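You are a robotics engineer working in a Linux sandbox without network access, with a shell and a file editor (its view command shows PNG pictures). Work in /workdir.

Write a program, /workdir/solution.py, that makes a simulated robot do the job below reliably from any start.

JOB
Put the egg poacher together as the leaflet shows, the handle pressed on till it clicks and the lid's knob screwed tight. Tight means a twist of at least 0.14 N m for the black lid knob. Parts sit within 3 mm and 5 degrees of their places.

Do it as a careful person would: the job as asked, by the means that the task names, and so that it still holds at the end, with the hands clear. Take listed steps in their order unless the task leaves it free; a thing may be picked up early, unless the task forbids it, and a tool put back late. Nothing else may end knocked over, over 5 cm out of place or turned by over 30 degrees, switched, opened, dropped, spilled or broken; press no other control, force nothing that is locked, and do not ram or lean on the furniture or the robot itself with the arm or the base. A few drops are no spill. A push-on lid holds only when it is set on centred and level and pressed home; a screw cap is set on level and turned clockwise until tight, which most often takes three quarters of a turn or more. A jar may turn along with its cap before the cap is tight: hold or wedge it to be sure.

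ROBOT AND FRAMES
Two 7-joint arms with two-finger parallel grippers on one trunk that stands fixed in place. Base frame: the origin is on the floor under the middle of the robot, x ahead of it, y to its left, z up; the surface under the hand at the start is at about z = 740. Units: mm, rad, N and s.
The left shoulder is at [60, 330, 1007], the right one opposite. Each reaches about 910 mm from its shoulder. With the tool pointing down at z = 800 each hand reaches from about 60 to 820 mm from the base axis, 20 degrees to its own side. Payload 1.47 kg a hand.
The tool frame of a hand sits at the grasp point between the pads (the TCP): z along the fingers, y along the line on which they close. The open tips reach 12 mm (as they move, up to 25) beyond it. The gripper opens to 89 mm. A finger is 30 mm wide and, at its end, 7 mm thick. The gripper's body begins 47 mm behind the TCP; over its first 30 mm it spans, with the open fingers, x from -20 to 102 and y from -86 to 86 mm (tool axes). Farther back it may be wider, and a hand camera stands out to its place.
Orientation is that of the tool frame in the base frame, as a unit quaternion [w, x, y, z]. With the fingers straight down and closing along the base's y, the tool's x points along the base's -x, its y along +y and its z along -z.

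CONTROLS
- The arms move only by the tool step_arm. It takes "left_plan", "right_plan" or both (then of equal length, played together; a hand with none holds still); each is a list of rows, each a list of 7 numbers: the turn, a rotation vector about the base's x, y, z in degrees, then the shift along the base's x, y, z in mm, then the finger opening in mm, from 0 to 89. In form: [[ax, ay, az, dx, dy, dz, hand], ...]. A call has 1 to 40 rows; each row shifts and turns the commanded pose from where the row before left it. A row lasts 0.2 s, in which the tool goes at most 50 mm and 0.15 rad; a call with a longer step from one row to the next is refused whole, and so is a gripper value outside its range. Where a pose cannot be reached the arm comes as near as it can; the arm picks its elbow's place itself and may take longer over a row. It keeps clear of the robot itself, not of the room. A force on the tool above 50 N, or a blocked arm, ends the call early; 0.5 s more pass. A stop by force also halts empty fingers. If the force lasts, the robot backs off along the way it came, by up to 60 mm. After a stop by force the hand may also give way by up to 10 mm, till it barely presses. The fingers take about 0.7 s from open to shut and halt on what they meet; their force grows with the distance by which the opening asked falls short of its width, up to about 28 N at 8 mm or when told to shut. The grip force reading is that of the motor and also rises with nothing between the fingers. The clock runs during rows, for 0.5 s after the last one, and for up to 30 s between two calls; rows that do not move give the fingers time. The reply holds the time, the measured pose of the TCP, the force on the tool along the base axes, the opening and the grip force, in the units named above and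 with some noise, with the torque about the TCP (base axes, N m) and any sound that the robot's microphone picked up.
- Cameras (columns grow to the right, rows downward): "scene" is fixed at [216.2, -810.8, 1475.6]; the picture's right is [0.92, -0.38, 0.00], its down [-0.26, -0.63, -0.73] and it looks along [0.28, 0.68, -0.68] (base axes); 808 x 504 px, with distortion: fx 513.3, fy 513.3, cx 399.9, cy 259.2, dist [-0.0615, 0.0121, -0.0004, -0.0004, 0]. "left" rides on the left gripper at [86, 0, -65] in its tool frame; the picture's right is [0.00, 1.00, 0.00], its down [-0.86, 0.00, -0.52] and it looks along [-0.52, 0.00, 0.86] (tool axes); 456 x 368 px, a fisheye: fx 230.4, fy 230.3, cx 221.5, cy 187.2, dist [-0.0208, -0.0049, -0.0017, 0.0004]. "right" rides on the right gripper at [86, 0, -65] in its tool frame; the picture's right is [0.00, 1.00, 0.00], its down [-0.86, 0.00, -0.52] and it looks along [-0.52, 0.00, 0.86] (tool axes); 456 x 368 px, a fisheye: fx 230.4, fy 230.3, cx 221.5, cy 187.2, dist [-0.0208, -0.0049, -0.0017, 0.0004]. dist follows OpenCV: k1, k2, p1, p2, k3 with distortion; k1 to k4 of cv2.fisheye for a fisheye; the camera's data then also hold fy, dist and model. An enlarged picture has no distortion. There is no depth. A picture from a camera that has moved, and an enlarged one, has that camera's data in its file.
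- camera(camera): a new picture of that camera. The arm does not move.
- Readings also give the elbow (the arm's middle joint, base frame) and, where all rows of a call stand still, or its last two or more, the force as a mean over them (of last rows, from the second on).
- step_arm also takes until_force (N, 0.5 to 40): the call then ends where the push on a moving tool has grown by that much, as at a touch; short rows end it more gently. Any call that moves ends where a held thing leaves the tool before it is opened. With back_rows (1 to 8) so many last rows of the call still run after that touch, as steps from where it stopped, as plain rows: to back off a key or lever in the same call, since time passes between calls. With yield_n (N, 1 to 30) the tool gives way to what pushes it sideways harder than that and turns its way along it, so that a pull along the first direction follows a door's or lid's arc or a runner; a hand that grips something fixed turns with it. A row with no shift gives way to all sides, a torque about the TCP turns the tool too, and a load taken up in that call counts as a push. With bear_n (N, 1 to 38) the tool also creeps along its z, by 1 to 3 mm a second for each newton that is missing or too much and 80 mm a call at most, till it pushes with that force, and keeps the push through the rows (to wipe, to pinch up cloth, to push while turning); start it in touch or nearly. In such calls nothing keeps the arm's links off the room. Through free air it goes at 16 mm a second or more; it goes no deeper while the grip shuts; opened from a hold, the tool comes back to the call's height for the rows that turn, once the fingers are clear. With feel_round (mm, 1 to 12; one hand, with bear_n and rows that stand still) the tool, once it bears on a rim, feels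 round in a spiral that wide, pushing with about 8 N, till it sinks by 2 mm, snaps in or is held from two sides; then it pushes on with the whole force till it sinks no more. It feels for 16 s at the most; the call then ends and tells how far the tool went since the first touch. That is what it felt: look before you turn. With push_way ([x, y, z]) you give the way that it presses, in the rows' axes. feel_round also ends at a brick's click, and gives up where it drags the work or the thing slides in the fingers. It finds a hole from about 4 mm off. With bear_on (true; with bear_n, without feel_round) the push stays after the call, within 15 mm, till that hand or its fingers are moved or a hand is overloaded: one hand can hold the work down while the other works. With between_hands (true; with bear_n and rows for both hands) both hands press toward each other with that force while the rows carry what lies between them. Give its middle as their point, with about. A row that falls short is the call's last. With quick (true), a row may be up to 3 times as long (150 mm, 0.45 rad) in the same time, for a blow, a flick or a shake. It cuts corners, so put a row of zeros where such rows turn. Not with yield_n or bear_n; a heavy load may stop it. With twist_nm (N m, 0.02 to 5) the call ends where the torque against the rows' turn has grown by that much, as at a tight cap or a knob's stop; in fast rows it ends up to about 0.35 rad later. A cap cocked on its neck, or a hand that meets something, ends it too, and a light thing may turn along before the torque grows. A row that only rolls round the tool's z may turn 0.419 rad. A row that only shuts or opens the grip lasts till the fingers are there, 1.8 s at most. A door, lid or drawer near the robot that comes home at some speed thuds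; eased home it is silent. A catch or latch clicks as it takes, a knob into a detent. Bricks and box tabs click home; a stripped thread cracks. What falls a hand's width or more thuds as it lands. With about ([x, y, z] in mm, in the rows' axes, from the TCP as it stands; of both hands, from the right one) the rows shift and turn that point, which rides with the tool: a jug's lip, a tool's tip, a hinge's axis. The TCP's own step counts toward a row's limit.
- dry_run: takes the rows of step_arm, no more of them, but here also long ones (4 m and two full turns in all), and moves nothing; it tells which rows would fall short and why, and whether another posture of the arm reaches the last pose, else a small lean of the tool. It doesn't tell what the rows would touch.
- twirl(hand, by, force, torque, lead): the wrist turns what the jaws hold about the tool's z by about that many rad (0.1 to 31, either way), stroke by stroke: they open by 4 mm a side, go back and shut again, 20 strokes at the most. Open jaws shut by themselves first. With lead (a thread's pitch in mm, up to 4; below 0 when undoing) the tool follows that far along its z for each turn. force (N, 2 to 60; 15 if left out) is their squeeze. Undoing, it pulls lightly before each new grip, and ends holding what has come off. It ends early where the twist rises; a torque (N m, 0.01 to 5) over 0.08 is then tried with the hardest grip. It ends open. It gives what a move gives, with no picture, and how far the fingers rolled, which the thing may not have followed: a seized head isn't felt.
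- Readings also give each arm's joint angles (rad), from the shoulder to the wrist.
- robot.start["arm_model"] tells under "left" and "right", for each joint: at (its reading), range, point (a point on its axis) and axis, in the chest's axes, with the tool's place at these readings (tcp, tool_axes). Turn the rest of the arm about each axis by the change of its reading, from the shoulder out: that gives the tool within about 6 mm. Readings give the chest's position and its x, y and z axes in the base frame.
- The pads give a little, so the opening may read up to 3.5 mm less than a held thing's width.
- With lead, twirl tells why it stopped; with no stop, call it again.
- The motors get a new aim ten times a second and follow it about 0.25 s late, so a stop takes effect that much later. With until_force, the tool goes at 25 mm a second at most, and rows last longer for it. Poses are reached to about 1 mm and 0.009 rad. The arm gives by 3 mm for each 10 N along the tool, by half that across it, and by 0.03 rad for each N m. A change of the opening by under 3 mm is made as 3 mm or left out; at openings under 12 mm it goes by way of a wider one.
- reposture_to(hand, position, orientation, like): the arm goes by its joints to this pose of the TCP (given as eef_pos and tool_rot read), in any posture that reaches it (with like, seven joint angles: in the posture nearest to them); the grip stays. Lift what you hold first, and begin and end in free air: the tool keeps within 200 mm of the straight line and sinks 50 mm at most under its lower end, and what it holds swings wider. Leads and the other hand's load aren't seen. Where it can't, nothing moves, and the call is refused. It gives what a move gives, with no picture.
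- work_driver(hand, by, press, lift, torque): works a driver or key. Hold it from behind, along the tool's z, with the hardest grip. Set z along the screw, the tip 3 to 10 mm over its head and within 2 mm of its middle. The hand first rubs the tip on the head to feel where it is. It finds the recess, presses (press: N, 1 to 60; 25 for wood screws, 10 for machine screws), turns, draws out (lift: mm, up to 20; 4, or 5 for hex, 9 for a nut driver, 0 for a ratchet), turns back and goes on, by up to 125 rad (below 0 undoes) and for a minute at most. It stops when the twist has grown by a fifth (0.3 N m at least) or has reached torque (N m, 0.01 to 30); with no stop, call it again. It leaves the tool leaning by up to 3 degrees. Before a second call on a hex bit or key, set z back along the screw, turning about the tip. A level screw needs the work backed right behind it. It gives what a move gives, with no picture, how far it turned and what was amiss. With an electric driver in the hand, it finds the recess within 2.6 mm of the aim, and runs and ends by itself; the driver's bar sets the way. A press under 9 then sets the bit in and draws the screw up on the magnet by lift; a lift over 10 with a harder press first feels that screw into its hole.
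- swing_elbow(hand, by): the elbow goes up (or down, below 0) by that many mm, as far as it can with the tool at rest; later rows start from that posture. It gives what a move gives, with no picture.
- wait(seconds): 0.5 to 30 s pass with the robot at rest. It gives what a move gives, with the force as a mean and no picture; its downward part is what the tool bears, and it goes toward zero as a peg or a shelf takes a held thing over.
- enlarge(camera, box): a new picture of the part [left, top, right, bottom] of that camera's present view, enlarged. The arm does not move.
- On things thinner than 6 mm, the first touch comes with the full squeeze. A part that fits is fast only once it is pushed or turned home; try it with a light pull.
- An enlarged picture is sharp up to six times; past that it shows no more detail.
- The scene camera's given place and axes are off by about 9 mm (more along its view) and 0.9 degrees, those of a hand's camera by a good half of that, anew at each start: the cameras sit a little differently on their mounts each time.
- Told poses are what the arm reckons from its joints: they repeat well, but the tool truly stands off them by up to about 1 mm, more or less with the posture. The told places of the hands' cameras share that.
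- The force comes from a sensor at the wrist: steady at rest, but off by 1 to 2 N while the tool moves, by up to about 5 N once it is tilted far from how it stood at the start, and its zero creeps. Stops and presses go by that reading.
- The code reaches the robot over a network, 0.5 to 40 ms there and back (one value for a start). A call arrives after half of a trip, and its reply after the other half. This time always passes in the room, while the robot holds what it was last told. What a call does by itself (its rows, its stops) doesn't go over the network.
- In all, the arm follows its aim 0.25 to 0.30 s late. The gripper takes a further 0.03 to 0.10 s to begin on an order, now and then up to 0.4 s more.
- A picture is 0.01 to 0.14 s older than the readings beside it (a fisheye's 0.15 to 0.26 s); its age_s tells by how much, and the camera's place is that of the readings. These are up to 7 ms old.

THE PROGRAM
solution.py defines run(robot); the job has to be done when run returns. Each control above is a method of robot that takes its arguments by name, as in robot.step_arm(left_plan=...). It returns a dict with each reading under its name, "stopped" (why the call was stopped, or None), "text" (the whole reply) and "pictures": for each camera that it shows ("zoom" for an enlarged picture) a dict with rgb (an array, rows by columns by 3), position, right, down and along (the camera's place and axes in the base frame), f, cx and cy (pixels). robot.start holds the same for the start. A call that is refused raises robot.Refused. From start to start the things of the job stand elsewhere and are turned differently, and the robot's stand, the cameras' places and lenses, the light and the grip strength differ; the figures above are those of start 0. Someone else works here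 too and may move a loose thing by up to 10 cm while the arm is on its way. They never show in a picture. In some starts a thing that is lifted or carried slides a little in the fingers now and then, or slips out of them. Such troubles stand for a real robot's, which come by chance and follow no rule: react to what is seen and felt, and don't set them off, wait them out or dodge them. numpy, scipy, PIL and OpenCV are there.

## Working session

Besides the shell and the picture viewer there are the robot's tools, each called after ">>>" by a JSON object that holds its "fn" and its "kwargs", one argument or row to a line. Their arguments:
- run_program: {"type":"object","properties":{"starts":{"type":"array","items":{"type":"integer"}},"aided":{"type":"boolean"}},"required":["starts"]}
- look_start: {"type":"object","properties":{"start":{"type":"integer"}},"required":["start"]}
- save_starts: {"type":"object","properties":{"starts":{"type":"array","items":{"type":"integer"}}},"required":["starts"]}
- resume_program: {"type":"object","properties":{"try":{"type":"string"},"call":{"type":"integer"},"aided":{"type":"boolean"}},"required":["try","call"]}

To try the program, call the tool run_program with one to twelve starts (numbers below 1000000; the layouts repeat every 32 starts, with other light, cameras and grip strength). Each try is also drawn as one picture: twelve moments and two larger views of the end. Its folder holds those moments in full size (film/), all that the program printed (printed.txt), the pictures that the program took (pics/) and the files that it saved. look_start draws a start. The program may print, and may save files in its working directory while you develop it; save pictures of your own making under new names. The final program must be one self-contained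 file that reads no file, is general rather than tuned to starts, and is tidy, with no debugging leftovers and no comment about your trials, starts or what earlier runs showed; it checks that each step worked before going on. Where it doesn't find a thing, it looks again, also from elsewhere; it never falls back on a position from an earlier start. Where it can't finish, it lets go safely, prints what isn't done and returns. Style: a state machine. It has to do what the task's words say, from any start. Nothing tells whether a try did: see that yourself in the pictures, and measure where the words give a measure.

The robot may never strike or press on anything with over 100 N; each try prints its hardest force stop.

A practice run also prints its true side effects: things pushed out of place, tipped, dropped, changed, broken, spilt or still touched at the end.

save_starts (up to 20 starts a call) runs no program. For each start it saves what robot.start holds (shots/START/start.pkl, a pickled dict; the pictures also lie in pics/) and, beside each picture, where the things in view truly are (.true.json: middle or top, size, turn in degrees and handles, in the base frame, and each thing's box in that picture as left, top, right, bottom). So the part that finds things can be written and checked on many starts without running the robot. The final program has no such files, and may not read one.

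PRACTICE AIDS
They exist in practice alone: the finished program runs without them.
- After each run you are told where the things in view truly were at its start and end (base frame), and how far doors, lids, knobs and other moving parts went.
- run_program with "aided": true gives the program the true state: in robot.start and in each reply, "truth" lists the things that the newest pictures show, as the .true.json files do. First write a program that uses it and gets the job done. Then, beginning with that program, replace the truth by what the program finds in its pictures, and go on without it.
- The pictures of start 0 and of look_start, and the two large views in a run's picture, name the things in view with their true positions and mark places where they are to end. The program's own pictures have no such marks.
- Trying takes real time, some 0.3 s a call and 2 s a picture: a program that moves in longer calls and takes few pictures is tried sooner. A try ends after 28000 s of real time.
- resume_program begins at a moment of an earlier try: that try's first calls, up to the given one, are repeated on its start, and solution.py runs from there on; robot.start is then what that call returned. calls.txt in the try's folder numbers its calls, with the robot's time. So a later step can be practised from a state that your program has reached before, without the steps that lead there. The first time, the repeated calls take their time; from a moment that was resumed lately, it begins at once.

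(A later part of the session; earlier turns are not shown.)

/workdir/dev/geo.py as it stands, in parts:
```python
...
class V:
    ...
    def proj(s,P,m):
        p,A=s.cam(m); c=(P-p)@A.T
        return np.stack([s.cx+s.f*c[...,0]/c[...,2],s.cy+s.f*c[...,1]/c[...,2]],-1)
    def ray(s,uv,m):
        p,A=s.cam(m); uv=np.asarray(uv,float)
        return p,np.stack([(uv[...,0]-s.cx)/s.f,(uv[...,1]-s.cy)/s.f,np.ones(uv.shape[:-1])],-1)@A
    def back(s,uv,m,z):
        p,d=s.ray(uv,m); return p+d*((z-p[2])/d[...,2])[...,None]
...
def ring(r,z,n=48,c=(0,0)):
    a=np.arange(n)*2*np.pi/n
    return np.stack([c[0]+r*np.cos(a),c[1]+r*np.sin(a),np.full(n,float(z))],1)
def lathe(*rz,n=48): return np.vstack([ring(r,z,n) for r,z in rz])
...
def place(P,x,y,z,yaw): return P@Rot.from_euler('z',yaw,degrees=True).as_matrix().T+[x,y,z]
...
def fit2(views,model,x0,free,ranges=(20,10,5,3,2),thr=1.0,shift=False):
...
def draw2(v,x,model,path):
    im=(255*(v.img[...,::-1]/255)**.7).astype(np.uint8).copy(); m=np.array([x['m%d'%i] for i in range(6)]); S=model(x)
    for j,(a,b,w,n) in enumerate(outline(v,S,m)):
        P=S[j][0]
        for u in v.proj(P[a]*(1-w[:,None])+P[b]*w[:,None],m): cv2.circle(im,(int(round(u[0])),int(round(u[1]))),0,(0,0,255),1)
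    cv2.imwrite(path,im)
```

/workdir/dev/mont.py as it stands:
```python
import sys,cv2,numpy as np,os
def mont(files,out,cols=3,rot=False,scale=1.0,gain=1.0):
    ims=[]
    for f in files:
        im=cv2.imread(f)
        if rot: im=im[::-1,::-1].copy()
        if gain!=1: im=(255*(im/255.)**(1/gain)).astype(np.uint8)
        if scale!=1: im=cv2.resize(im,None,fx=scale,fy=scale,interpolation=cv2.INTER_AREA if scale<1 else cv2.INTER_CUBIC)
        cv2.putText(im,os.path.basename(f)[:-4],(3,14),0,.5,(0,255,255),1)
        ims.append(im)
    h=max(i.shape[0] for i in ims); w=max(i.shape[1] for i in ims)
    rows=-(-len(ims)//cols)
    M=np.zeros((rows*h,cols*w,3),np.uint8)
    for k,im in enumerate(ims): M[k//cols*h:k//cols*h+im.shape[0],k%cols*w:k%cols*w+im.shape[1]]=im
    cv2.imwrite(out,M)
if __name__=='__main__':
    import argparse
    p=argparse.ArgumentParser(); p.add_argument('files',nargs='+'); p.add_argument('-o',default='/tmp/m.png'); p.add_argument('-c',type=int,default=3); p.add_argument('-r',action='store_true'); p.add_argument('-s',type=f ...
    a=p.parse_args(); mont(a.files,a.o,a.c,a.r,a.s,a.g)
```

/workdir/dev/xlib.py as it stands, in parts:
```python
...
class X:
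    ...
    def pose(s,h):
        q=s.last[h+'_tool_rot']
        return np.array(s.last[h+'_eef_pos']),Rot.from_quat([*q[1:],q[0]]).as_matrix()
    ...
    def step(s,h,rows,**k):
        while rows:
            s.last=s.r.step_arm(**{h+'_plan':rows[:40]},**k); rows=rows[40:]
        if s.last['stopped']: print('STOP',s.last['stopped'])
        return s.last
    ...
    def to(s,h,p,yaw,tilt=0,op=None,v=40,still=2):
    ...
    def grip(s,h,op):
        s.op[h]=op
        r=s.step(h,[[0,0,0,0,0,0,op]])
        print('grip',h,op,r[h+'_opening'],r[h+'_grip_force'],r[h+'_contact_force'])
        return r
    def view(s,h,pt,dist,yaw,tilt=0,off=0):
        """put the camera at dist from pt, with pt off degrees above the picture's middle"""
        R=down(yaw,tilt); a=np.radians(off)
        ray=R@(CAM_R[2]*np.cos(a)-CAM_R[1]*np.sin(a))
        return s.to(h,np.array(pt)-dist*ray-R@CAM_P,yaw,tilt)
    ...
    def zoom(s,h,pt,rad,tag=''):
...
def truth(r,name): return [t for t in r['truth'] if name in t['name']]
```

View /tmp/m2.png

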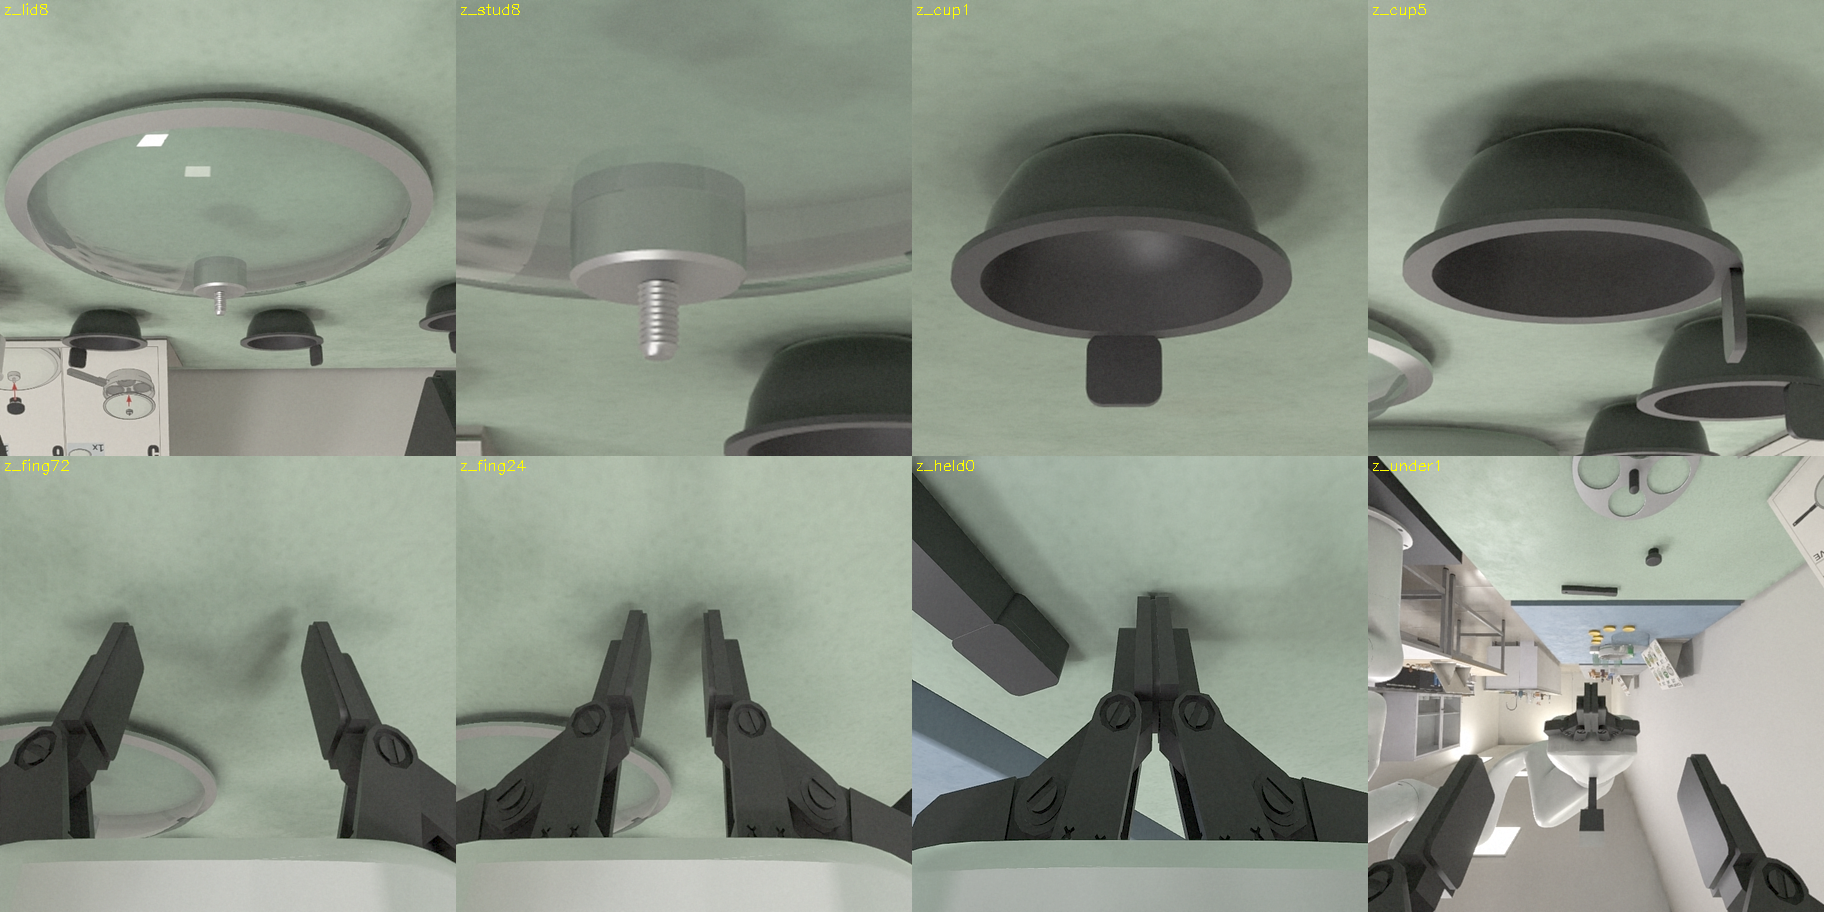

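```bash
cd /workdir/dev; cat > cal3.py <<'EOF'
from geo import *
import pickle
from mont import mont
R6='../runs/006_start0/z_'
ms={'m%d'%i:0. for i in range(6)}
def lid(x):
    f=lambda P:place(P,x['x'],x['y'],0,0)
    return [(f(ring(x['R'],x['z'],96)),'g',1,False)]
vs=[V(R6+f'lid{i}') for i in range(10)]
x=dict(x=510,y=212,z=750,R=102,**ms)
x=fit2(vs,lid,x,['x','y']+list(ms),(25,15,10)); x=fit2(vs,lid,x,['x','y','z','R']+list(ms),(8,5,3,2,2))
ms={k:x[k] for k in ms}; pickle.dump(x,open('/tmp/cal_l.pkl','wb'))
def inner(x): return [(place(ring(x['r'],x['zi'],96),x['x'],x['y'],0,0),'l',-0,False)]
fit2(vs[:8],inner,dict(x,r=91,zi=x['z']),['r','zi'],(5,3,2))
def boss(x):
    f=lambda P:place(P,x['x'],x['y'],0,0)
    return [(f(ring(x['rb'],x['zb'])),'g',1,True),(f(lathe((x['rs'],x['zb']),(x['rs'],x['zs']-1),(x['rs']-1,x['zs']))),'g',1,True)]
vb=[V(R6+f'stud{i}') for i in range(4,10)]
y=fit2(vb,boss,dict(x,rb=12,zb=780,rs=3,zs=793),['x','y','rb','zb','zs'],(15,10,5,3,2))
draw2(vb[4],y,boss,'/tmp/d0.png');draw2(vs[8],x,lid,'/tmp/d1.png')
v=vb[4]; m=np.array(list(ms.values()))
for z in np.arange(760,796,4): print(z, v.proj(np.array([y['x']-y['rb'],y['y'],z]),m).round(1),end='; ')
print()
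def cup(x):
    f=lambda P:place(P,x['x'],x['y'],x['z'],x['yaw'])
    return [(f(lathe((x['R'],x['z0']),(x['R'],x['z1']))),'l',1,True),(f(lathe((x['r0'],0),(x['r1'],6),(x['r2'],14),(x['r3'],x['z0']))),'l',1,True),
       (f(np.array([(a,s*b,c) for a in(x['t0'],x['t1']) for s in(-1,1) for b,c in((x['tw'],x['z1']),(x['tw'],x['h']-3),(x['tw']-1,x['h']-1),(x['tw']-3,x['h']))])),'l',1,True)]
vc=[V(R6+f'cup{i}') for i in range(6)]
c=dict(x=643,y=393,z=740.5,yaw=9,R=36,z0=24,z1=27,r0=20,r1=25,r2=29,r3=31,t0=33,t1=36,tw=9,h=43,**ms)
c=fit2(vc,cup,c,['x','y','yaw'],(15,10)); c=fit2(vc,cup,c,[k for k in c if k[0]!='m'],(10,8,5,3,2))
draw2(vc[1],c,cup,'/tmp/d2.png');draw2(vc[5],c,cup,'/tmp/d3.png')
mont([f'/tmp/d{i}.png' for i in range(4)],'/tmp/m.png',4)
# room
import json
for s,pts in((0,[(198,128),(458,80),(807,405),(290,503),(529,56),(660,145),(560,270),(463,165)]),(11,[(98,111),(95,503),(683,52),(787,440),(322,183),(526,153)]),(10,[(83,358),(384,14),(618,105),(470,503),(290,213),(386,112)])):
    d=json.load(open(f'../shots/{s}/pics/000_scene.json'))
    K=np.array([[d['f'],0,d['cx']],[0,d['fy'],d['cy']],[0,0,1]]); u=cv2.undistortPoints(np.array(pts,float)[:,None],K,np.array(d['dist'],float))[:,0]
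    r=np.c_[u,np.ones(len(u))]@np.array([d['right'],d['down'],d['along']]); p=np.array(d['position'])
    print(s,(p+r*((740-p[2])/r[:,2])[:,None])[:,:2].round().tolist())
EOF
python3 cal3.py
```

```text
{'x': 510.18, 'y': 214.15, 'm0': 5.1, 'm1': -6.82, 'm2': 0.4, 'm3': 0.79, 'm4': -0.1, 'm5': -0.13} mad 0.163 2230
{'x': 510.16, 'y': 214.14, 'z': 750.8, 'R': 102.15, 'm0': 5.14, 'm1': -5.94, 'm2': -0.66, 'm3': 0.53, 'm4': -0.1, 'm5': -0.04} mad 0.142 2195
{'r': 92.46, 'zi': 752.13} mad 0.086 1652
{'x': 510.15, 'y': 214.04, 'rb': 12.88, 'zb': 782.29, 'zs': 794.33} mad 0.103 537
760 [201.5 102.4]; 764 [201.4 128.1]; 768 [201.4 154.1]; 772 [201.3 180.4]; 776 [201.3 207.1]; 780 [201.2 234.1]; 784 [201.2 261.5]; 788 [201.1 289.3]; 792 [201.1 317.5]; 
{'x': 643.14, 'y': 394.86, 'yaw': 9.48} mad 0.252 1210
{'x': 643.24, 'y': 394.83, 'z': 743.24, 'yaw': 9.49, 'R': 36.01, 'z0': 22.22, 'z1': 24.16, 'r0': 22.79, 'r1': 26.81, 'r2': 30.15, 'r3': 27.39, 't0': 32.45, 't1': 34.95, 'tw': 8.94, 'h': 40.84} mad 0.12 1136
0 [[188.0, 671.0], [1046.0, 670.0], [1008.0, -670.0], [183.0, -487.0], [1394.0, 763.0], [1382.0, 74.0], [813.0, -239.0], [812.0, 190.0]]
11 [[1057.0, 752.0], [251.0, 738.0], [1065.0, -548.0], [219.0, -547.0], [832.0, 279.0], [854.0, -152.0]]
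10 [[1112.0, 581.0], [1099.0, -753.0], [292.0, -740.0], [233.0, 414.0], [918.0, 40.0], [874.0, -375.0]]
```

View /tmp/m.png

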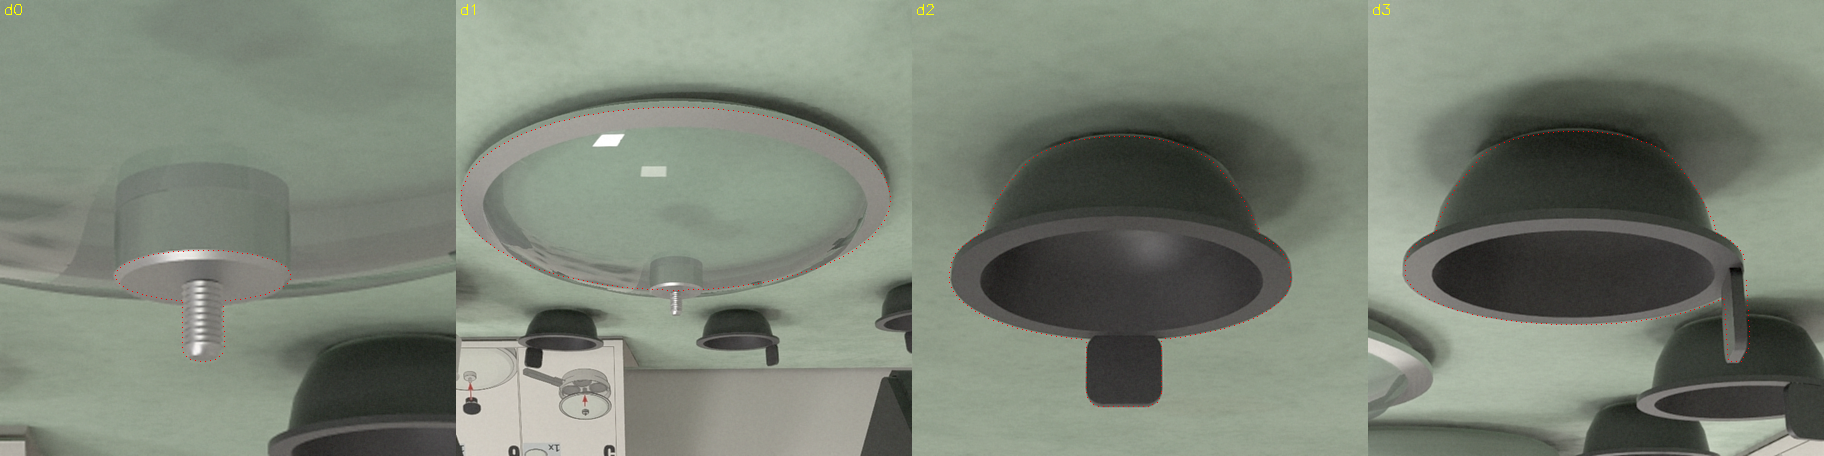

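```bash
cd /workdir
cat > dev/e1.py <<'EOF'
def U(a): return np.array([np.cos(np.radians(a)),np.sin(np.radians(a)),0])
def run(robot):
    x=X(robot)
    x.to('left',[400,250,1050],90)
    g=np.array([591.5,-555.4,0])+20*U(148.5)
    for z in (1000,950,900,870,840,810):
        x.to('right',g+[0,0,z],148.5-360,op=60)
        t=truth(robot.camera(camera='right'),'handle')[0]; print(z,t)
    a=t['yaw']; g=np.array([*t['centre'][:2],0])-66.7*U(a)
    x.to('right',g+[0,0,810],a+180)
    r=x.to('right',g+[0,0,768],a+180,v=20); print(r['right_mean force'],r['right_ft_torque']); x.grip('right',0)
    x.zoom('right',g+[0,0,760],70,'held0')
    r=x.to('right',g+[0,0,850],a+180,v=25,still=6); print(r['right_mean force'],r['right_ft_torque'])
    x.zoom('right',g+[0,0,840],70,'held1'); print(truth(robot.camera(camera='right'),'handle'))
    x.to('right',[500,-150,1080],-90)
    r=x.to('right',[500,-100,1100],-90,-60)
    p,R=x.pose('right'); q=p+R[:,2]*22
    x.view('left',q,200,270,55,0); x.zoom('left',q,40,'under0');  x.zoom('left',q,150,'under1'); print(truth(robot.camera(camera='left'),'handle'))
EOF
cat dev/xlib.py dev/e1.py > solution.py
```

```text
(no output)
```

>>> {"fn": "run_program", "kwargs": {
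  "starts": [0],
  "aided": true
}}

```text
start 0: the program ran to its end; ended at 41 s after 26 calls; force stops 0; side effects: ep handle is still touched; picture: runs/007_start0/film.png
truly, at the start (base frame, mm): steel poaching pan middle [614.0, -53.0, 772.0], turned -51.0 degrees; cup rack middle [564.0, -221.0, 756.0], turned -50.0 degrees; black poaching cup middle [714.0, 110.0, 761.0], turned -56.0 degrees; black poaching cup middle [718.0, 261.0, 761.0], turned 68.0 degrees; black poaching cup middle [643.0, 393.0, 761.0], turned 9.0 degrees; black poaching cup middle [462.0, 410.0, 761.0], turned -142.0 degrees; glass poacher lid middle [510.0, 212.0, 766.0], turned -93.0 degrees; black lid knob middle [640.0, -413.0, 754.0], turned 78.0 degrees; clip-on pan handle middle [517.0, -510.0, 749.0], turned 148.0 degrees
truly, at the end (base frame, mm): steel poaching pan middle [614.0, -53.0, 772.0], turned -51.0 degrees; cup rack middle [564.0, -221.0, 756.0], turned -50.0 degrees; black poaching cup middle [714.0, 110.0, 761.0], turned -56.0 degrees; black poaching cup middle [718.0, 261.0, 761.0], turned 68.0 degrees; black poaching cup middle [643.0, 393.0, 761.0], turned 9.0 degrees; black poaching cup middle [462.0, 410.0, 761.0], turned -142.0 degrees; glass poacher lid middle [510.0, 212.0, 766.0], turned -93.0 degrees; black lid knob middle [640.0, -413.0, 754.0], turned 78.0 degrees; clip-on pan handle middle [499.0, -50.0, 1148.0], turned 90.0 degrees
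1.058, -0.087]
900 {'name': 'clip-on pan handle', 'centre': [517.0, -510.0, 749.0], 'size': [173.0, 28.0, 18.0], 'yaw': 148.0, 'tilt': 0, 'foot_top_z': [740.0, 758.0]}
to right [ 574.4 -545.   870. ] -212 err [ 0.1 -0.   0.4] [ 0.03  0.11 -0.08] F [-0.1, -0.1, -0.1] op 59.8 t 14.1 [0.262, 0.515, -0.766, 1.799, 0.417, 1.0, -0.12]
870 {'name': 'clip-on pan handle', 'centre': [517.0, -510.0, 749.0], 'size': [173.0, 28.0, 18.0], 'yaw': 148.0, 'tilt': 0, 'foot_top_z': [740.0, 758.0]}
to right [ 574.4 -545.   840. ] -212 err [-0.4 -0.  -0.9] [ 0.03  0.11 -0.08] F [0.0, 0.1, 0.0] op 59.8 t 15.3 [0.237, 0.56, -0.73, 1.826, 0.457, 0.934, -0.145]
840 {'name': 'clip-on pan handle', 'centre': [517.0, -510.0, 749.0], 'size': [173.0, 28.0, 18.0], 'yaw': 148.0, 'tilt': 0, 'foot_top_z': [740.0, 758.0]}
to right [ 574.4 -545.   810. ] -212 err [ 0.6 -0.8  0.6] [0.   0.   0.03] F [-0.2, 0.1, 0.0] op 59.8 t 16.5 [0.211, 0.607, -0.693, 1.838, 0.496, 0.874, -0.171]
810 {'name': 'clip-on pan handle', 'centre': [517.0, -510.0, 749.0], 'size': [173.0, 28.0, 18.0], 'yaw': 148.0, 'tilt': 0, 'foot_top_z': [740.0, 758.0]}
to right [ 573.6 -545.3  810. ] -32 err [-1.1  0.1  0.4] [-0.08  0.14  0.06] F [0.0, 0.1, -0.1] op 59.8 t 22.2 [-0.298, 0.482, -0.11, 1.869, 0.068, 0.796, -3.026]
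to right [ 573.6 -545.3  768. ] -32 err [0.4 0.3 0.6] [ 0.39  0.13 -0.05] F [-0.1, 0.1, -0.2] op 59.8 t 23.8 [-0.393, 0.565, -0.005, 1.873, 0.012, 0.709, -2.99]
[0.06, -0.03, -0.33] [0.0, -0.01, 0.0]
grip right 0 25.8 28.1 [-0.3, 0.1, 0.1]
to right [ 573.6 -545.3  850. ] -32 err [-0.4 -0.7 -0.8] [-0.25 -0.05 -0.05] F [0.0, 0.1, -0.8] op 25.8 t 27.5 [-0.396, 0.415, -0.002, 1.845, -0.003, 0.88, -2.978]
[-0.18, 0.2, -0.87] [-0.04, -0.05, 0.01]
[{'name': 'clip-on pan handle', 'centre': [516.0, -511.0, 829.0], 'size': [173.0, 28.0, 18.0], 'yaw': 148.0, 'tilt': 1, 'foot_top_z': [819.0, 839.0]}]
to right [ 500. -150. 1080.] -90 err [0.5 0.4 0.2] [-0.16 -0.   -0.16] F [0.0, 0.1, -1.1] op 25.8 t 30.9 [0.073, -0.009, 0.314, 1.726, 0.002, 1.424, -1.182]
to right [ 500. -100. 1100.] -90 err [-0.9 -0.2 -0.3] [ 0.16 -0.15  0.1 ] F [-2.0, -1.5, -2.6] op 25.8 t 33.7 [-0.003, -0.103, 0.073, 2.07, 1.112, 1.323, -1.894]
to left [ 499.1   15.9 1135.4] 270 err [0.7 0.7 1.4] [ 0.09 -0.11 -0.22] F [0.1, 0.1, 0.1] op 88.7 t 41.1 [0.288, -0.072, 0.016, 1.922, 1.016, 1.168, 1.501]
[{'name': 'clip-on pan handle', 'centre': [499.0, -50.0, 1148.0], 'size': [173.0, 28.0, 18.0], 'yaw': 90.0, 'tilt': 60, 'foot_top_z': [1068.0, 1227.0]}]
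```

```bash
cd /workdir/runs/007_start0; python3 ../../dev/mont.py z_held0.png z_held1.png z_under0.png -c 3 -o /tmp/m2.png -g 1.8
```

```text
(no output)
```

View /tmp/m2.png

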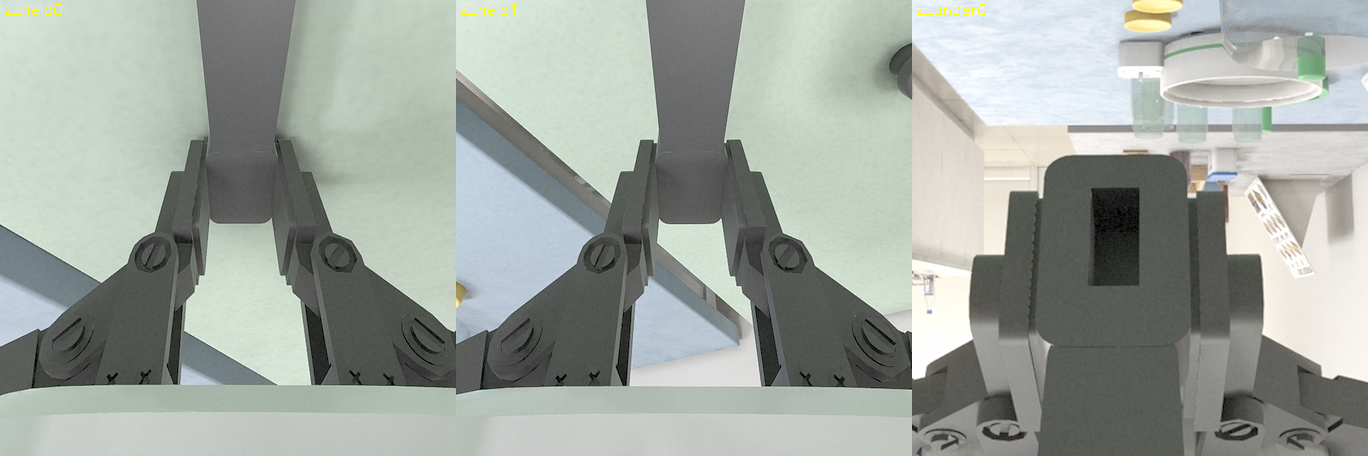

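```bash
cd /workdir/dev; cat > cal4.py <<'EOF'
from geo import *
import pickle
from mont import mont
c=pickle.load(open('/tmp/cal_l.pkl','rb')); ms={k:c[k] for k in c if k[0]=='m'}
v=V('../runs/007_start0/z_under0'); m=np.array(list(ms.values()))
v.ch['l']=np.log(v.ch['l']+5)*40
R0=(Rot.from_euler('z',90,degrees=True)*Rot.from_euler('y',-60,degrees=True)).as_matrix()
o=np.array([499,-50,1148.])+R0@np.array([-86.7,0,-9])
print(v.proj(o+np.array([[0,0,0],[40,0,0],[0,13,0]])@R0.T,m))
# plane coordinates of picked pixels
for sg in (1,-1):
  R0=(Rot.from_euler('z',90,degrees=True)*Rot.from_euler('y',-60*sg,degrees=True)).as_matrix()
  o=np.array([499,-50,1148.])+R0@np.array([-86.7,0,-9])
  for name,uv in dict(front=(205,155),s0l=(179,188),s0r=(227.5,188),s1l=(176.5,285.5),s1r=(227,285.5),back=(200,346),l=(127.5,240),r=(275.5,240)).items():
    p,d=v.ray(uv,m); t=((o-p)@R0[:,2])/(d@R0[:,2]); print(name,(R0.T@(p+t*d-o)).round(1),end=' ')
  print()
EOF
python3 cal4.py; cd ..
cat > dev/e1.py <<'EOF'
def U(a): return np.array([np.cos(np.radians(a)),np.sin(np.radians(a)),0])
def show(r,h):
    print('  ',r['time_s'],r[h+'_eef_pos'],'F',r[h+'_contact_force'],'T',r[h+'_ft_torque'],'op',r[h+'_opening'],{k:v for k,v in r.items() if not k.startswith(('left','right','chest','truth','text','pictures','time'))})
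def run(robot):
    x=X(robot)
    pan=np.array([599.0,-34.4,0]); py=-50.75
    x.to('left',[400,250,1050],130)
    g=np.array([591.5,-555.4,0])+17.8*U(148.5)
    x.to('right',g+[0,0,850],148.5+180,op=60)
    print(truth(robot.camera(camera='right'),'handle'))
    x.to('right',g+[0,0,768],148.5+180,v=20); x.grip('right',0); p0=x.pose('right')[0]; print('off',p0-g)
    x.to('right',g+[0,0,870],148.5+180,v=25)
    lug=pan+130.3*U(py)
    x.to('right',lug+[0,0,860],py+180)
    hold=pan-60*U(py)
    x.to('left',hold+[0,0,900],py,op=10)
    x.to('left',hold+[0,0,780],py)
    r=x.step('left',[[0,0,0,0,0,0,10]]*6,bear_n=15,bear_on=True); show(r,'left')
    x.to('right',lug+[0,0,836],py+180)
    x.to('right',lug+[0,0,836],py+180)
    robot.enlarge(camera='scene',box=[340,120,540,270])
    r=x.step('right',[[0,0,0,0,0,-2,0]]*12,until_force=4); show(r,'right')
    r=x.step('right',[[0,0,0,0,0,0,0]]*4,bear_n=25,feel_round=3); show(r,'right'); print(r['text'])
    robot.enlarge(camera='scene',box=[340,120,540,270])
    x.grip('right',50)
    x.to('right',lug+[0,0,900],py+180)
    x.to('left',hold+[0,0,900],py)
    robot.enlarge(camera='scene',box=[340,120,540,270])
EOF
cat dev/xlib.py dev/e1.py > solution.py
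```

```text
[[198.76403885 150.2055941 ]
 [194.72397007 339.94043782]
 [128.90353894 150.37876781]]
front [ 1.1 -1.2 -0. ] s0l [ 8.7  3.4 -0. ] s0r [ 8.7 -5.4  0. ] s1l [29.4  3.3  0. ] s1r [29.4 -5.3 -0. ] back [41.1 -0.9  0. ] l [20.  12.2  0. ] r [ 20.1 -13.8   0. ] 
front [161.8  -3.   -0. ] s0l [157.2   0.4  -0. ] s0r [157.2  -5.8  -0. ] s1l [142.9   1.1  -0. ] s1r [142.9  -5.7  -0. ] back [133.4  -1.9  -0. ] l [149.8   7.4  -0. ] r [149.7 -12.1  -0. ] 
```

>>> {"fn": "run_program", "kwargs": {
  "starts": [0],
  "aided": true
}}

```text
start 0: the program ran to its end; ended at 55 s after 20 calls; force stops 0; side effects: none; picture: runs/008_start0/film.png
truly, at the start (base frame, mm): steel poaching pan middle [614.0, -53.0, 772.0], turned -51.0 degrees; cup rack middle [564.0, -221.0, 756.0], turned -50.0 degrees; black poaching cup middle [714.0, 110.0, 761.0], turned -56.0 degrees; black poaching cup middle [718.0, 261.0, 761.0], turned 68.0 degrees; black poaching cup middle [643.0, 393.0, 761.0], turned 9.0 degrees; black poaching cup middle [462.0, 410.0, 761.0], turned -142.0 degrees; glass poacher lid middle [510.0, 212.0, 766.0], turned -93.0 degrees; black lid knob middle [640.0, -413.0, 754.0], turned 78.0 degrees; clip-on pan handle middle [517.0, -510.0, 749.0], turned 148.0 degrees
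truly, at the end (base frame, mm): steel poaching pan middle [618.0, -56.0, 772.0], turned -51.0 degrees; cup rack middle [564.0, -221.0, 756.0], turned -50.0 degrees; black poaching cup middle [714.0, 110.0, 761.0], turned -56.0 degrees; black poaching cup middle [718.0, 261.0, 761.0], turned 68.0 degrees; black poaching cup middle [643.0, 393.0, 761.0], turned 9.0 degrees; black poaching cup middle [462.0, 410.0, 761.0], turned -142.0 degrees; glass poacher lid middle [510.0, 212.0, 766.0], turned -93.0 degrees; black lid knob middle [640.0, -413.0, 754.0], turned 78.0 degrees; clip-on pan handle middle [726.0, -194.0, 800.0], turned -53.0 degrees; leaflet middle [898.0, -59.0, 873.0], turned -90.0 degrees
89]
   28.4 [561.8, 11.9, 770.0] F [-6.1, 4.6, 15.4] T [0.07, 0.21, -0.01] op 9.5 {'stopped': None}
to right [ 681.4 -135.3  836. ] -231 err [-0.   0.   0.2] [-0.1   0.05  0.18] F [-0.3, 0.2, -1.0] op 25.8 t 29.6 [0.588, 0.803, -0.422, 1.318, 0.339, 1.093, 1.007]
to right [ 681.4 -135.3  836. ] -231 err [ 0.5 -0.4 -0.2] [ 0.05  0.1  -0.33] F [-0.2, 0.1, -0.9] op 25.8 t 30.8 [0.586, 0.805, -0.422, 1.314, 0.34, 1.094, 1.014]
STOP stopped in row 11 (right hand): the force on the tool changed by as much as was asked; the commanded pose now lies on the row's line, as far along as the tool got
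   33.5 [681.7, -135.0, 818.7] F [-0.6, 0.4, 0.3] T [0.09, 0.02, 0.01] op 25.8 {'stopped': "stopped in row 11 (right hand): the force on the tool changed by as much as was asked; the commanded pose now lies on the row's line, as far along as the tool got", 'stopped in row 11 (right hand)': "the force on the tool changed by as much as was asked; the commanded pose now lies on the row's line, as far along as the tool got"}
   50.7 [683.5, -137.3, 818.2] F [2.2, -1.1, 4.0] T [-0.28, 0.07, 0.08] op 25.8 {'stopped': None, 'the right tool went since the first touch': [1.5, -2.7, -0.3]}
time_s: 50.7
left_eef_pos: [566.0, 9.1, 770.2]
left_tool_rot: [0.006, 0.425, 0.905, 0.001]
left_contact_force: [1.9, -0.6, 14.3]
left_mean force: [-0.62, 0.77, 14.57]
left_still pressing with: 15
left_ft_torque: [0.09, 0.12, 0.04]
left_opening: 9.5
left_grip_force: 0.5
left_joint angles: [0.478, 0.675, 0.103, 1.684, -0.098, 0.775, 2.89]
left_elbow: [255.9, 221.9, 1203.0]
right_eef_pos: [683.5, -137.3, 818.2]
right_tool_rot: [-0.002, 0.896, -0.443, 0.007]
right_contact_force: [2.2, -1.1, 4.0]
right_mean force: [0.12, -0.82, 6.93]
right_ft_torque: [-0.28, 0.07, 0.08]
right_opening: 25.8
right_grip_force: 27.8
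right_joint angles: [0.581, 0.819, -0.405, 1.346, 0.333, 1.033, 1.042]
right_elbow: [277.8, -211.9, 1171.8]
right joints allow a turn about the tool's z of: [2.269, -4.538]
the right tool went since the first touch: [1.5, -2.7, -0.3]
chest position: [-0.3, -0.1, 1006.8]
chest axes: [[1.0, 0.0, 0.0004], [0.0, 1.0, 0.0], [-0.0004, 0.0, 1.0]]
grip right 50 50.3 0.1 [-0.1, 0.0, 0.0]
to right [ 681.4 -135.3  900. ] -231 err [-2.7  1.4 -5.3] [0.09 0.46 0.7 ] F [-0.2, 0.1, -0.1] op 50.3 t 53.7 [0.569, 0.735, -0.407, 1.248, 0.291, 1.222, 1.03]
to left [561.   12.1 900. ] 309 err [ -4.6   3.1 -12.1] [-0.06  0.41 -0.07] F [-0.1, 0.0, -0.1] op 9.5 t 55.4 [0.469, 0.471, 0.112, 1.641, -0.052, 1.038, 2.852]
```

```bash
cd /workdir; cat runs/008_start0/calls.txt | tr '\n' ';'
cat > dev/e1.py <<'EOF'
def U(a): return np.array([np.cos(np.radians(a)),np.sin(np.radians(a)),0])
def show(r,h):
    print('  ',r['time_s'],r[h+'_eef_pos'],'F',r[h+'_contact_force'],'T',r[h+'_ft_torque'],'op',r[h+'_opening'],{k:v for k,v in r.items() if not k.startswith(('left','right','chest','truth','text','pictures','time','stopped in'))})
def run(robot):
    x=X(robot); x.op={'left':10,'right':0}
    for i in range(12):
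        r=x.step('right',[[0,0,0,0,0,-1,0],[0,0,0,0,0,0,0],[0,0,0,0,0,0,0]]); show(r,'right')
        if r['right_contact_force'][2]>32: break
    print(r['text'])
    print(truth(robot.camera(camera='scene'),'handle'))
    r=x.step('right',[[0,0,0,0,0,2,0]]*7,until_force=40); show(r,'right')
    print(truth(robot.camera(camera='scene'),'pan'))
EOF
cat dev/xlib.py dev/e1.py > solution.py
```

```text
1 4.6 s step_arm;2 7.9 s step_arm;3 8.0 s camera;4 9.9 s step_arm;5 11.1 s step_arm;6 13.0 s step_arm;7 19.4 s step_arm;8 25.1 s step_arm;9 26.7 s step_arm;10 28.4 s step_arm;11 29.6 s step_arm;12 30.8 s step_arm;13 30.8 s enlarge;14 33.5 s step_arm;15 50.7 s step_arm;16 50.7 s enlarge;17 52.1 s step_arm;18 53.7 s step_arm;19 55.4 s step_arm;20 55.5 s enlarge;
```

>>> {"fn": "resume_program", "kwargs": {
  "try": "008_start0",
  "call": 14,
  "aided": true
}}

```text
start 0: the program ran to its end; ended at 49 s after 15 calls; force stops 0; side effects: ep pan is still touched; ep handle is still touched; picture: runs/009_start0/film.png
truly, at the start (base frame, mm): steel poaching pan middle [614.0, -53.0, 772.0], turned -51.0 degrees; cup rack middle [564.0, -221.0, 756.0], turned -50.0 degrees; black poaching cup middle [714.0, 110.0, 761.0], turned -56.0 degrees; black poaching cup middle [718.0, 261.0, 761.0], turned 68.0 degrees; black poaching cup middle [643.0, 393.0, 761.0], turned 9.0 degrees; black poaching cup middle [462.0, 410.0, 761.0], turned -142.0 degrees; glass poacher lid middle [510.0, 212.0, 766.0], turned -93.0 degrees; black lid knob middle [640.0, -413.0, 754.0], turned 78.0 degrees; clip-on pan handle middle [517.0, -510.0, 749.0], turned 148.0 degrees
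truly, at the end (base frame, mm): steel poaching pan middle [616.0, -54.0, 772.0], turned -51.0 degrees; cup rack middle [564.0, -221.0, 756.0], turned -50.0 degrees; black poaching cup middle [714.0, 110.0, 761.0], turned -56.0 degrees; black poaching cup middle [718.0, 261.0, 761.0], turned 68.0 degrees; black poaching cup middle [643.0, 393.0, 761.0], turned 9.0 degrees; black poaching cup middle [462.0, 410.0, 761.0], turned -142.0 degrees; glass poacher lid middle [510.0, 212.0, 766.0], turned -93.0 degrees; black lid knob middle [640.0, -413.0, 754.0], turned 78.0 degrees; clip-on pan handle middle [726.0, -190.0, 802.0], turned -51.0 degrees; leaflet middle [898.0, -59.0, 873.0], turned -90.0 degrees
, 0.5, 3.4] T [0.16, 0.21, -0.05] op 25.8 {'stopped': None}
   37.0 [682.0, -134.8, 818.5] F [-0.5, 0.8, 3.6] T [-0.09, -0.02, 0.03] op 25.8 {'stopped': None}
   38.2 [681.9, -134.8, 818.4] F [1.0, 0.1, 4.9] T [0.08, 0.22, -0.01] op 25.8 {'stopped': None}
   39.3 [682.2, -134.7, 818.4] F [0.0, 0.5, 6.3] T [-0.1, 0.08, 0.03] op 25.8 {'stopped': None}
   40.5 [682.3, -134.7, 818.4] F [-1.9, 2.4, 7.3] T [-0.47, -0.09, 0.03] op 25.8 {'stopped': None}
   41.6 [682.5, -134.8, 818.3] F [-4.6, -0.7, 11.8] T [0.22, 0.23, -0.1] op 25.8 {'stopped': None}
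   42.8 [682.8, -134.8, 818.2] F [-6.3, 1.6, 12.5] T [-0.3, -0.1, 0.06] op 25.8 {'stopped': None}
   44.0 [683.0, -134.8, 818.0] F [-5.8, 0.1, 13.4] T [-0.26, -0.01, 0.09] op 25.8 {'stopped': None}
   45.1 [683.0, -134.7, 817.9] F [-3.2, -2.1, 12.9] T [0.17, 0.07, -0.05] op 25.8 {'stopped': None}
   46.3 [683.0, -134.8, 817.8] F [-2.3, 0.2, 13.0] T [-0.07, 0.39, -0.02] op 25.8 {'stopped': None}
   47.4 [683.1, -134.9, 817.6] F [-7.3, -0.8, 16.0] T [-0.29, -0.1, 0.08] op 25.8 {'stopped': None}
time_s: 47.4
left_eef_pos: [563.0, 10.9, 770.1]
left_tool_rot: [0.001, 0.426, 0.905, 0.001]
left_contact_force: [-2.1, 2.1, 13.8]
left_mean force: [-2.59, 2.5, 14.47]
left_still pressing with: 15
left_ft_torque: [0.08, 0.2, 0.01]
left_opening: 9.5
left_grip_force: 0.0
left_joint angles: [0.475, 0.674, 0.106, 1.688, -0.098, 0.784, 2.89]
left_elbow: [256.2, 222.9, 1203.9]
right_eef_pos: [683.1, -134.9, 817.6]
right_tool_rot: [-0.002, 0.903, -0.43, 0.005]
right_contact_force: [-7.3, -0.8, 16.0]
right_mean force: [-5.39, -0.82, 15.31]
right_ft_torque: [-0.29, -0.1, 0.08]
right_opening: 25.8
right_grip_force: 28.1
right_joint angles: [0.588, 0.826, -0.414, 1.339, 0.346, 1.04, 1.011]
right_elbow: [278.0, -210.1, 1171.0]
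right joints allow a turn about the tool's z of: [2.269, -4.538]
chest position: [-0.6, 0.3, 1007.0]
chest axes: [[1.0, 0.0, 0.0008], [0.0, 1.0, -0.0001], [-0.0008, 0.0001, 1.0]]
[{'name': 'clip-on pan handle', 'centre': [727.0, -190.0, 800.0], 'size': [173.0, 28.0, 18.0], 'yaw': -51.0, 'tilt': 0, 'foot_top_z': [791.0, 809.0]}]
   49.4 [681.8, -135.0, 819.8] F [0.8, 0.1, -1.2] T [0.09, -0.04, 0.0] op 25.8 {'stopped': None}
[{'name': 'steel poaching pan', 'centre': [616.0, -54.0, 772.0], 'size': [250.0, 203.0, 64.0], 'yaw': -51.0, 'tilt': 0, 'foot_top_z': [740.0, 804.0]}, {'name': 'clip-on pan handle', 'centre': [726.0, -190.0, 802.0], 'size': [173.0, 28.0, 18.0], 'yaw': -51.0, 'tilt': 0, 'foot_top_z': [792.0, 811.0]}]
```

```bash
cd /workdir; cat > dev/e1.py <<'EOF'
def U(a): return np.array([np.cos(np.radians(a)),np.sin(np.radians(a)),0])
def show(r,h):
    print('  ',r['time_s'],r[h+'_eef_pos'],'F',r[h+'_contact_force'],'T',r[h+'_ft_torque'],'op',r[h+'_opening'],{k:v for k,v in r.items() if not k.startswith(('left','right','chest','truth','text','pictures','time','stopped in'))})
def run(robot):
    x=X(robot); x.op={'left':10,'right':0}
    for f in (15,20,25,30,35):
        r=x.step('right',[[0,0,0,0,0,0,0]]*8,bear_n=f); show(r,'right'); print(r['right_mean force'],r['left_mean force'],r['left_eef_pos'])
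        print(truth(robot.camera(camera='scene'),'handle')[0]['foot_top_z'])
    x.grip('right',40)
    print(truth(robot.camera(camera='scene'),'pan'))
EOF
cat dev/xlib.py dev/e1.py > solution.py
```

```text
(no output)
```

>>> {"fn": "resume_program", "kwargs": {
  "try": "008_start0",
  "call": 14,
  "aided": true
}}

```text
start 0: the program ran to its end; ended at 46 s after 12 calls; force stops 0; side effects: ep pan is still touched; picture: runs/010_start0/film.png
truly, at the start (base frame, mm): steel poaching pan middle [614.0, -53.0, 772.0], turned -51.0 degrees; cup rack middle [564.0, -221.0, 756.0], turned -50.0 degrees; black poaching cup middle [714.0, 110.0, 761.0], turned -56.0 degrees; black poaching cup middle [718.0, 261.0, 761.0], turned 68.0 degrees; black poaching cup middle [643.0, 393.0, 761.0], turned 9.0 degrees; black poaching cup middle [462.0, 410.0, 761.0], turned -142.0 degrees; glass poacher lid middle [510.0, 212.0, 766.0], turned -93.0 degrees; black lid knob middle [640.0, -413.0, 754.0], turned 78.0 degrees; clip-on pan handle middle [517.0, -510.0, 749.0], turned 148.0 degrees
truly, at the end (base frame, mm): steel poaching pan middle [617.0, -54.0, 772.0], turned -50.0 degrees; cup rack middle [564.0, -221.0, 756.0], turned -50.0 degrees; black poaching cup middle [714.0, 110.0, 761.0], turned -56.0 degrees; black poaching cup middle [718.0, 261.0, 761.0], turned 68.0 degrees; black poaching cup middle [462.0, 410.0, 761.0], turned -142.0 degrees; glass poacher lid middle [510.0, 212.0, 766.0], turned -93.0 degrees; black lid knob middle [640.0, -413.0, 754.0], turned 78.0 degrees; clip-on pan handle middle [730.0, -188.0, 799.0], turned -50.0 degrees; leaflet middle [898.0, -59.0, 873.0], turned -90.0 degrees
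   35.7 [682.9, -134.4, 818.2] F [-7.0, -0.3, 13.6] T [-0.27, -0.02, 0.1] op 25.8 {'stopped': None}
[-5.31, -0.57, 11.84] [-3.26, 2.21, 14.24] [562.7, 11.1, 769.9]
[791.0, 809.0]
   37.9 [683.2, -134.3, 818.0] F [-6.2, -2.6, 17.5] T [0.1, 0.43, 0.06] op 25.8 {'stopped': None}
[-8.04, -1.59, 18.24] [-2.71, 1.48, 14.16] [562.8, 11.0, 769.9]
[791.0, 809.0]
   40.1 [683.6, -134.3, 817.9] F [-11.4, -1.7, 25.3] T [-0.15, 0.39, 0.1] op 25.8 {'stopped': None}
[-10.37, -1.72, 23.5] [-2.09, 1.28, 14.54] [562.8, 10.4, 770.0]
[791.0, 809.0]
   42.3 [683.8, -134.0, 817.1] F [-13.4, -2.3, 28.5] T [-0.17, 0.44, 0.19] op 25.8 {'stopped': None, 'heard': 'snap'}
[-13.05, -2.14, 28.21] [-1.65, 0.93, 14.65] [562.8, 10.0, 770.1]
[790.0, 808.0]
   44.5 [684.8, -134.0, 816.6] F [-14.6, -3.3, 32.7] T [-0.21, 0.45, 0.34] op 25.8 {'stopped': None}
[-15.26, -3.24, 33.13] [-1.53, 0.09, 14.25] [562.6, 9.5, 770.2]
[790.0, 808.0]
grip right 40 40.5 0.0 [0.0, 0.0, -0.1]
[{'name': 'steel poaching pan', 'centre': [617.0, -54.0, 772.0], 'size': [250.0, 203.0, 64.0], 'yaw': -50.0, 'tilt': 0, 'foot_top_z': [740.0, 804.0]}, {'name': 'clip-on pan handle', 'centre': [730.0, -188.0, 799.0], 'size': [173.0, 28.0, 18.0], 'yaw': -50.0, 'tilt': 0, 'foot_top_z': [790.0, 808.0]}]
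```

```bash
cd /workdir
tail -3 runs/010_start0/calls.txt
cat > dev/e1.py <<'EOF'
def U(a): return np.array([np.cos(np.radians(a)),np.sin(np.radians(a)),0])
def show(r,h):
    print('  ',r['time_s'],r[h+'_eef_pos'],'F',r[h+'_contact_force'],r.get(h+'_mean force'),'T',r[h+'_ft_torque'],'op',r[h+'_opening'],r[h+'_grip_force'],{k:v for k,v in r.items() if not k.startswith(('left','right','chest','truth','text','pictures','time','stopped'))})
def run(robot):
    x=X(robot); x.op={'left':10,'right':0}
    def T(n):
        d={}
        for c in ('scene','left','right'):
            for t in truth(robot.camera(camera=c),n): d[tuple(t['centre'])]=t
        for t in d.values(): print('   T',t['name'],t['centre'],t['yaw'],t['tilt'],t['foot_top_z'])
        return list(d.values())
    Z=lambda z:np.array([0,0,z])
    r=x.step('right',[[0,0,0,0,0,0,0]]*10,bear_n=32); show(r,'right')
    x.grip('right',40)
    x.step('right',[[0,0,0,0,0,30,40]]*4); x.step('left',[[0,0,0,0,0,30,10]]*6)
    x.to('left',[500,300,950],309)
    t=T('steel')[0]; py=t['yaw']; pan=np.array([*t['centre'][:2],0])-23.5*U(py)
    rk=np.array([563.2,-221,0])
    x.to('right',rk+Z(900),-90,op=50); x.to('right',rk+Z(771),-90); x.grip('right',0)
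    x.to('right',rk+[0,-15,775],-90); r=x.to('right',rk+[0,-15,870],-90,still=5); show(r,'right')
    x.to('right',pan+Z(860),-90+py+50); x.zoom('right',pan+Z(815),110,'rackheld')
    x.to('right',pan+Z(825),-90+py+50)
    r=x.step('right',[[0,0,0,0,0,-2,0]]*12,until_force=3); show(r,'right')
    x.grip('right',40); x.step('right',[[0,0,0,0,0,30,40]]*4); x.to('right',[500,-350,950],-90)
    T('rack')
    for k,(c,a) in enumerate([((714,110),-56),((718,261),68),((643,393),9),((462,410),-142)]):
        c=np.array([c[0],c[1]+1.8,0]); depth=[4,8,12,8][k]
        x.to('left',c+Z(880),a+180,op=89); x.to('left',c+Z(740+25-depth+18.3),a+180); r=x.grip('left',0)
        r=x.to('left',c+Z(870),a+180,still=5); show(r,'left')
        b=py+45+90*k; hole=pan+[0,1.8,0]+54.1*U(b)
        x.to('left',hole+Z(850),b+180); x.zoom('left',hole+Z(830),75,f'cupheld{k}')
        x.to('left',hole+Z(815),b+180)
        r=x.step('left',[[0,0,0,0,0,-2,0]]*12,until_force=3); show(r,'left')
        r=x.grip('left',84); show(r,'left'); x.step('left',[[0,0,0,0,0,25,84]]*3)
    x.to('left',pan+Z(950),90); x.zoom('left',pan+Z(790),120,'cups'); T('cup')
    lid=np.array([510.2,214,0])
    x.to('left',lid+Z(880),90,op=60); x.to('left',lid+Z(740+31.5+24.8),90); x.zoom('left',lid+Z(780),50,'boss'); x.grip('left',0)
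    r=x.to('left',lid+Z(900),90,still=5); show(r,'left')
    x.to('left',pan+[0,1.8,880],90); x.zoom('left',pan+Z(830),110,'lidheld')
    r=x.step('left',[[0,0,0,0,0,-2,0]]*20,until_force=6); show(r,'left')
    x.grip('left',50); x.step('left',[[0,0,0,0,0,25,50]]*3); x.to('left',[500,300,950],90)
    T('')
EOF
cat dev/xlib.py dev/e1.py > solution.py
```

```text
24 44.5 s camera
25 46.3 s step_arm
26 46.3 s camera
```

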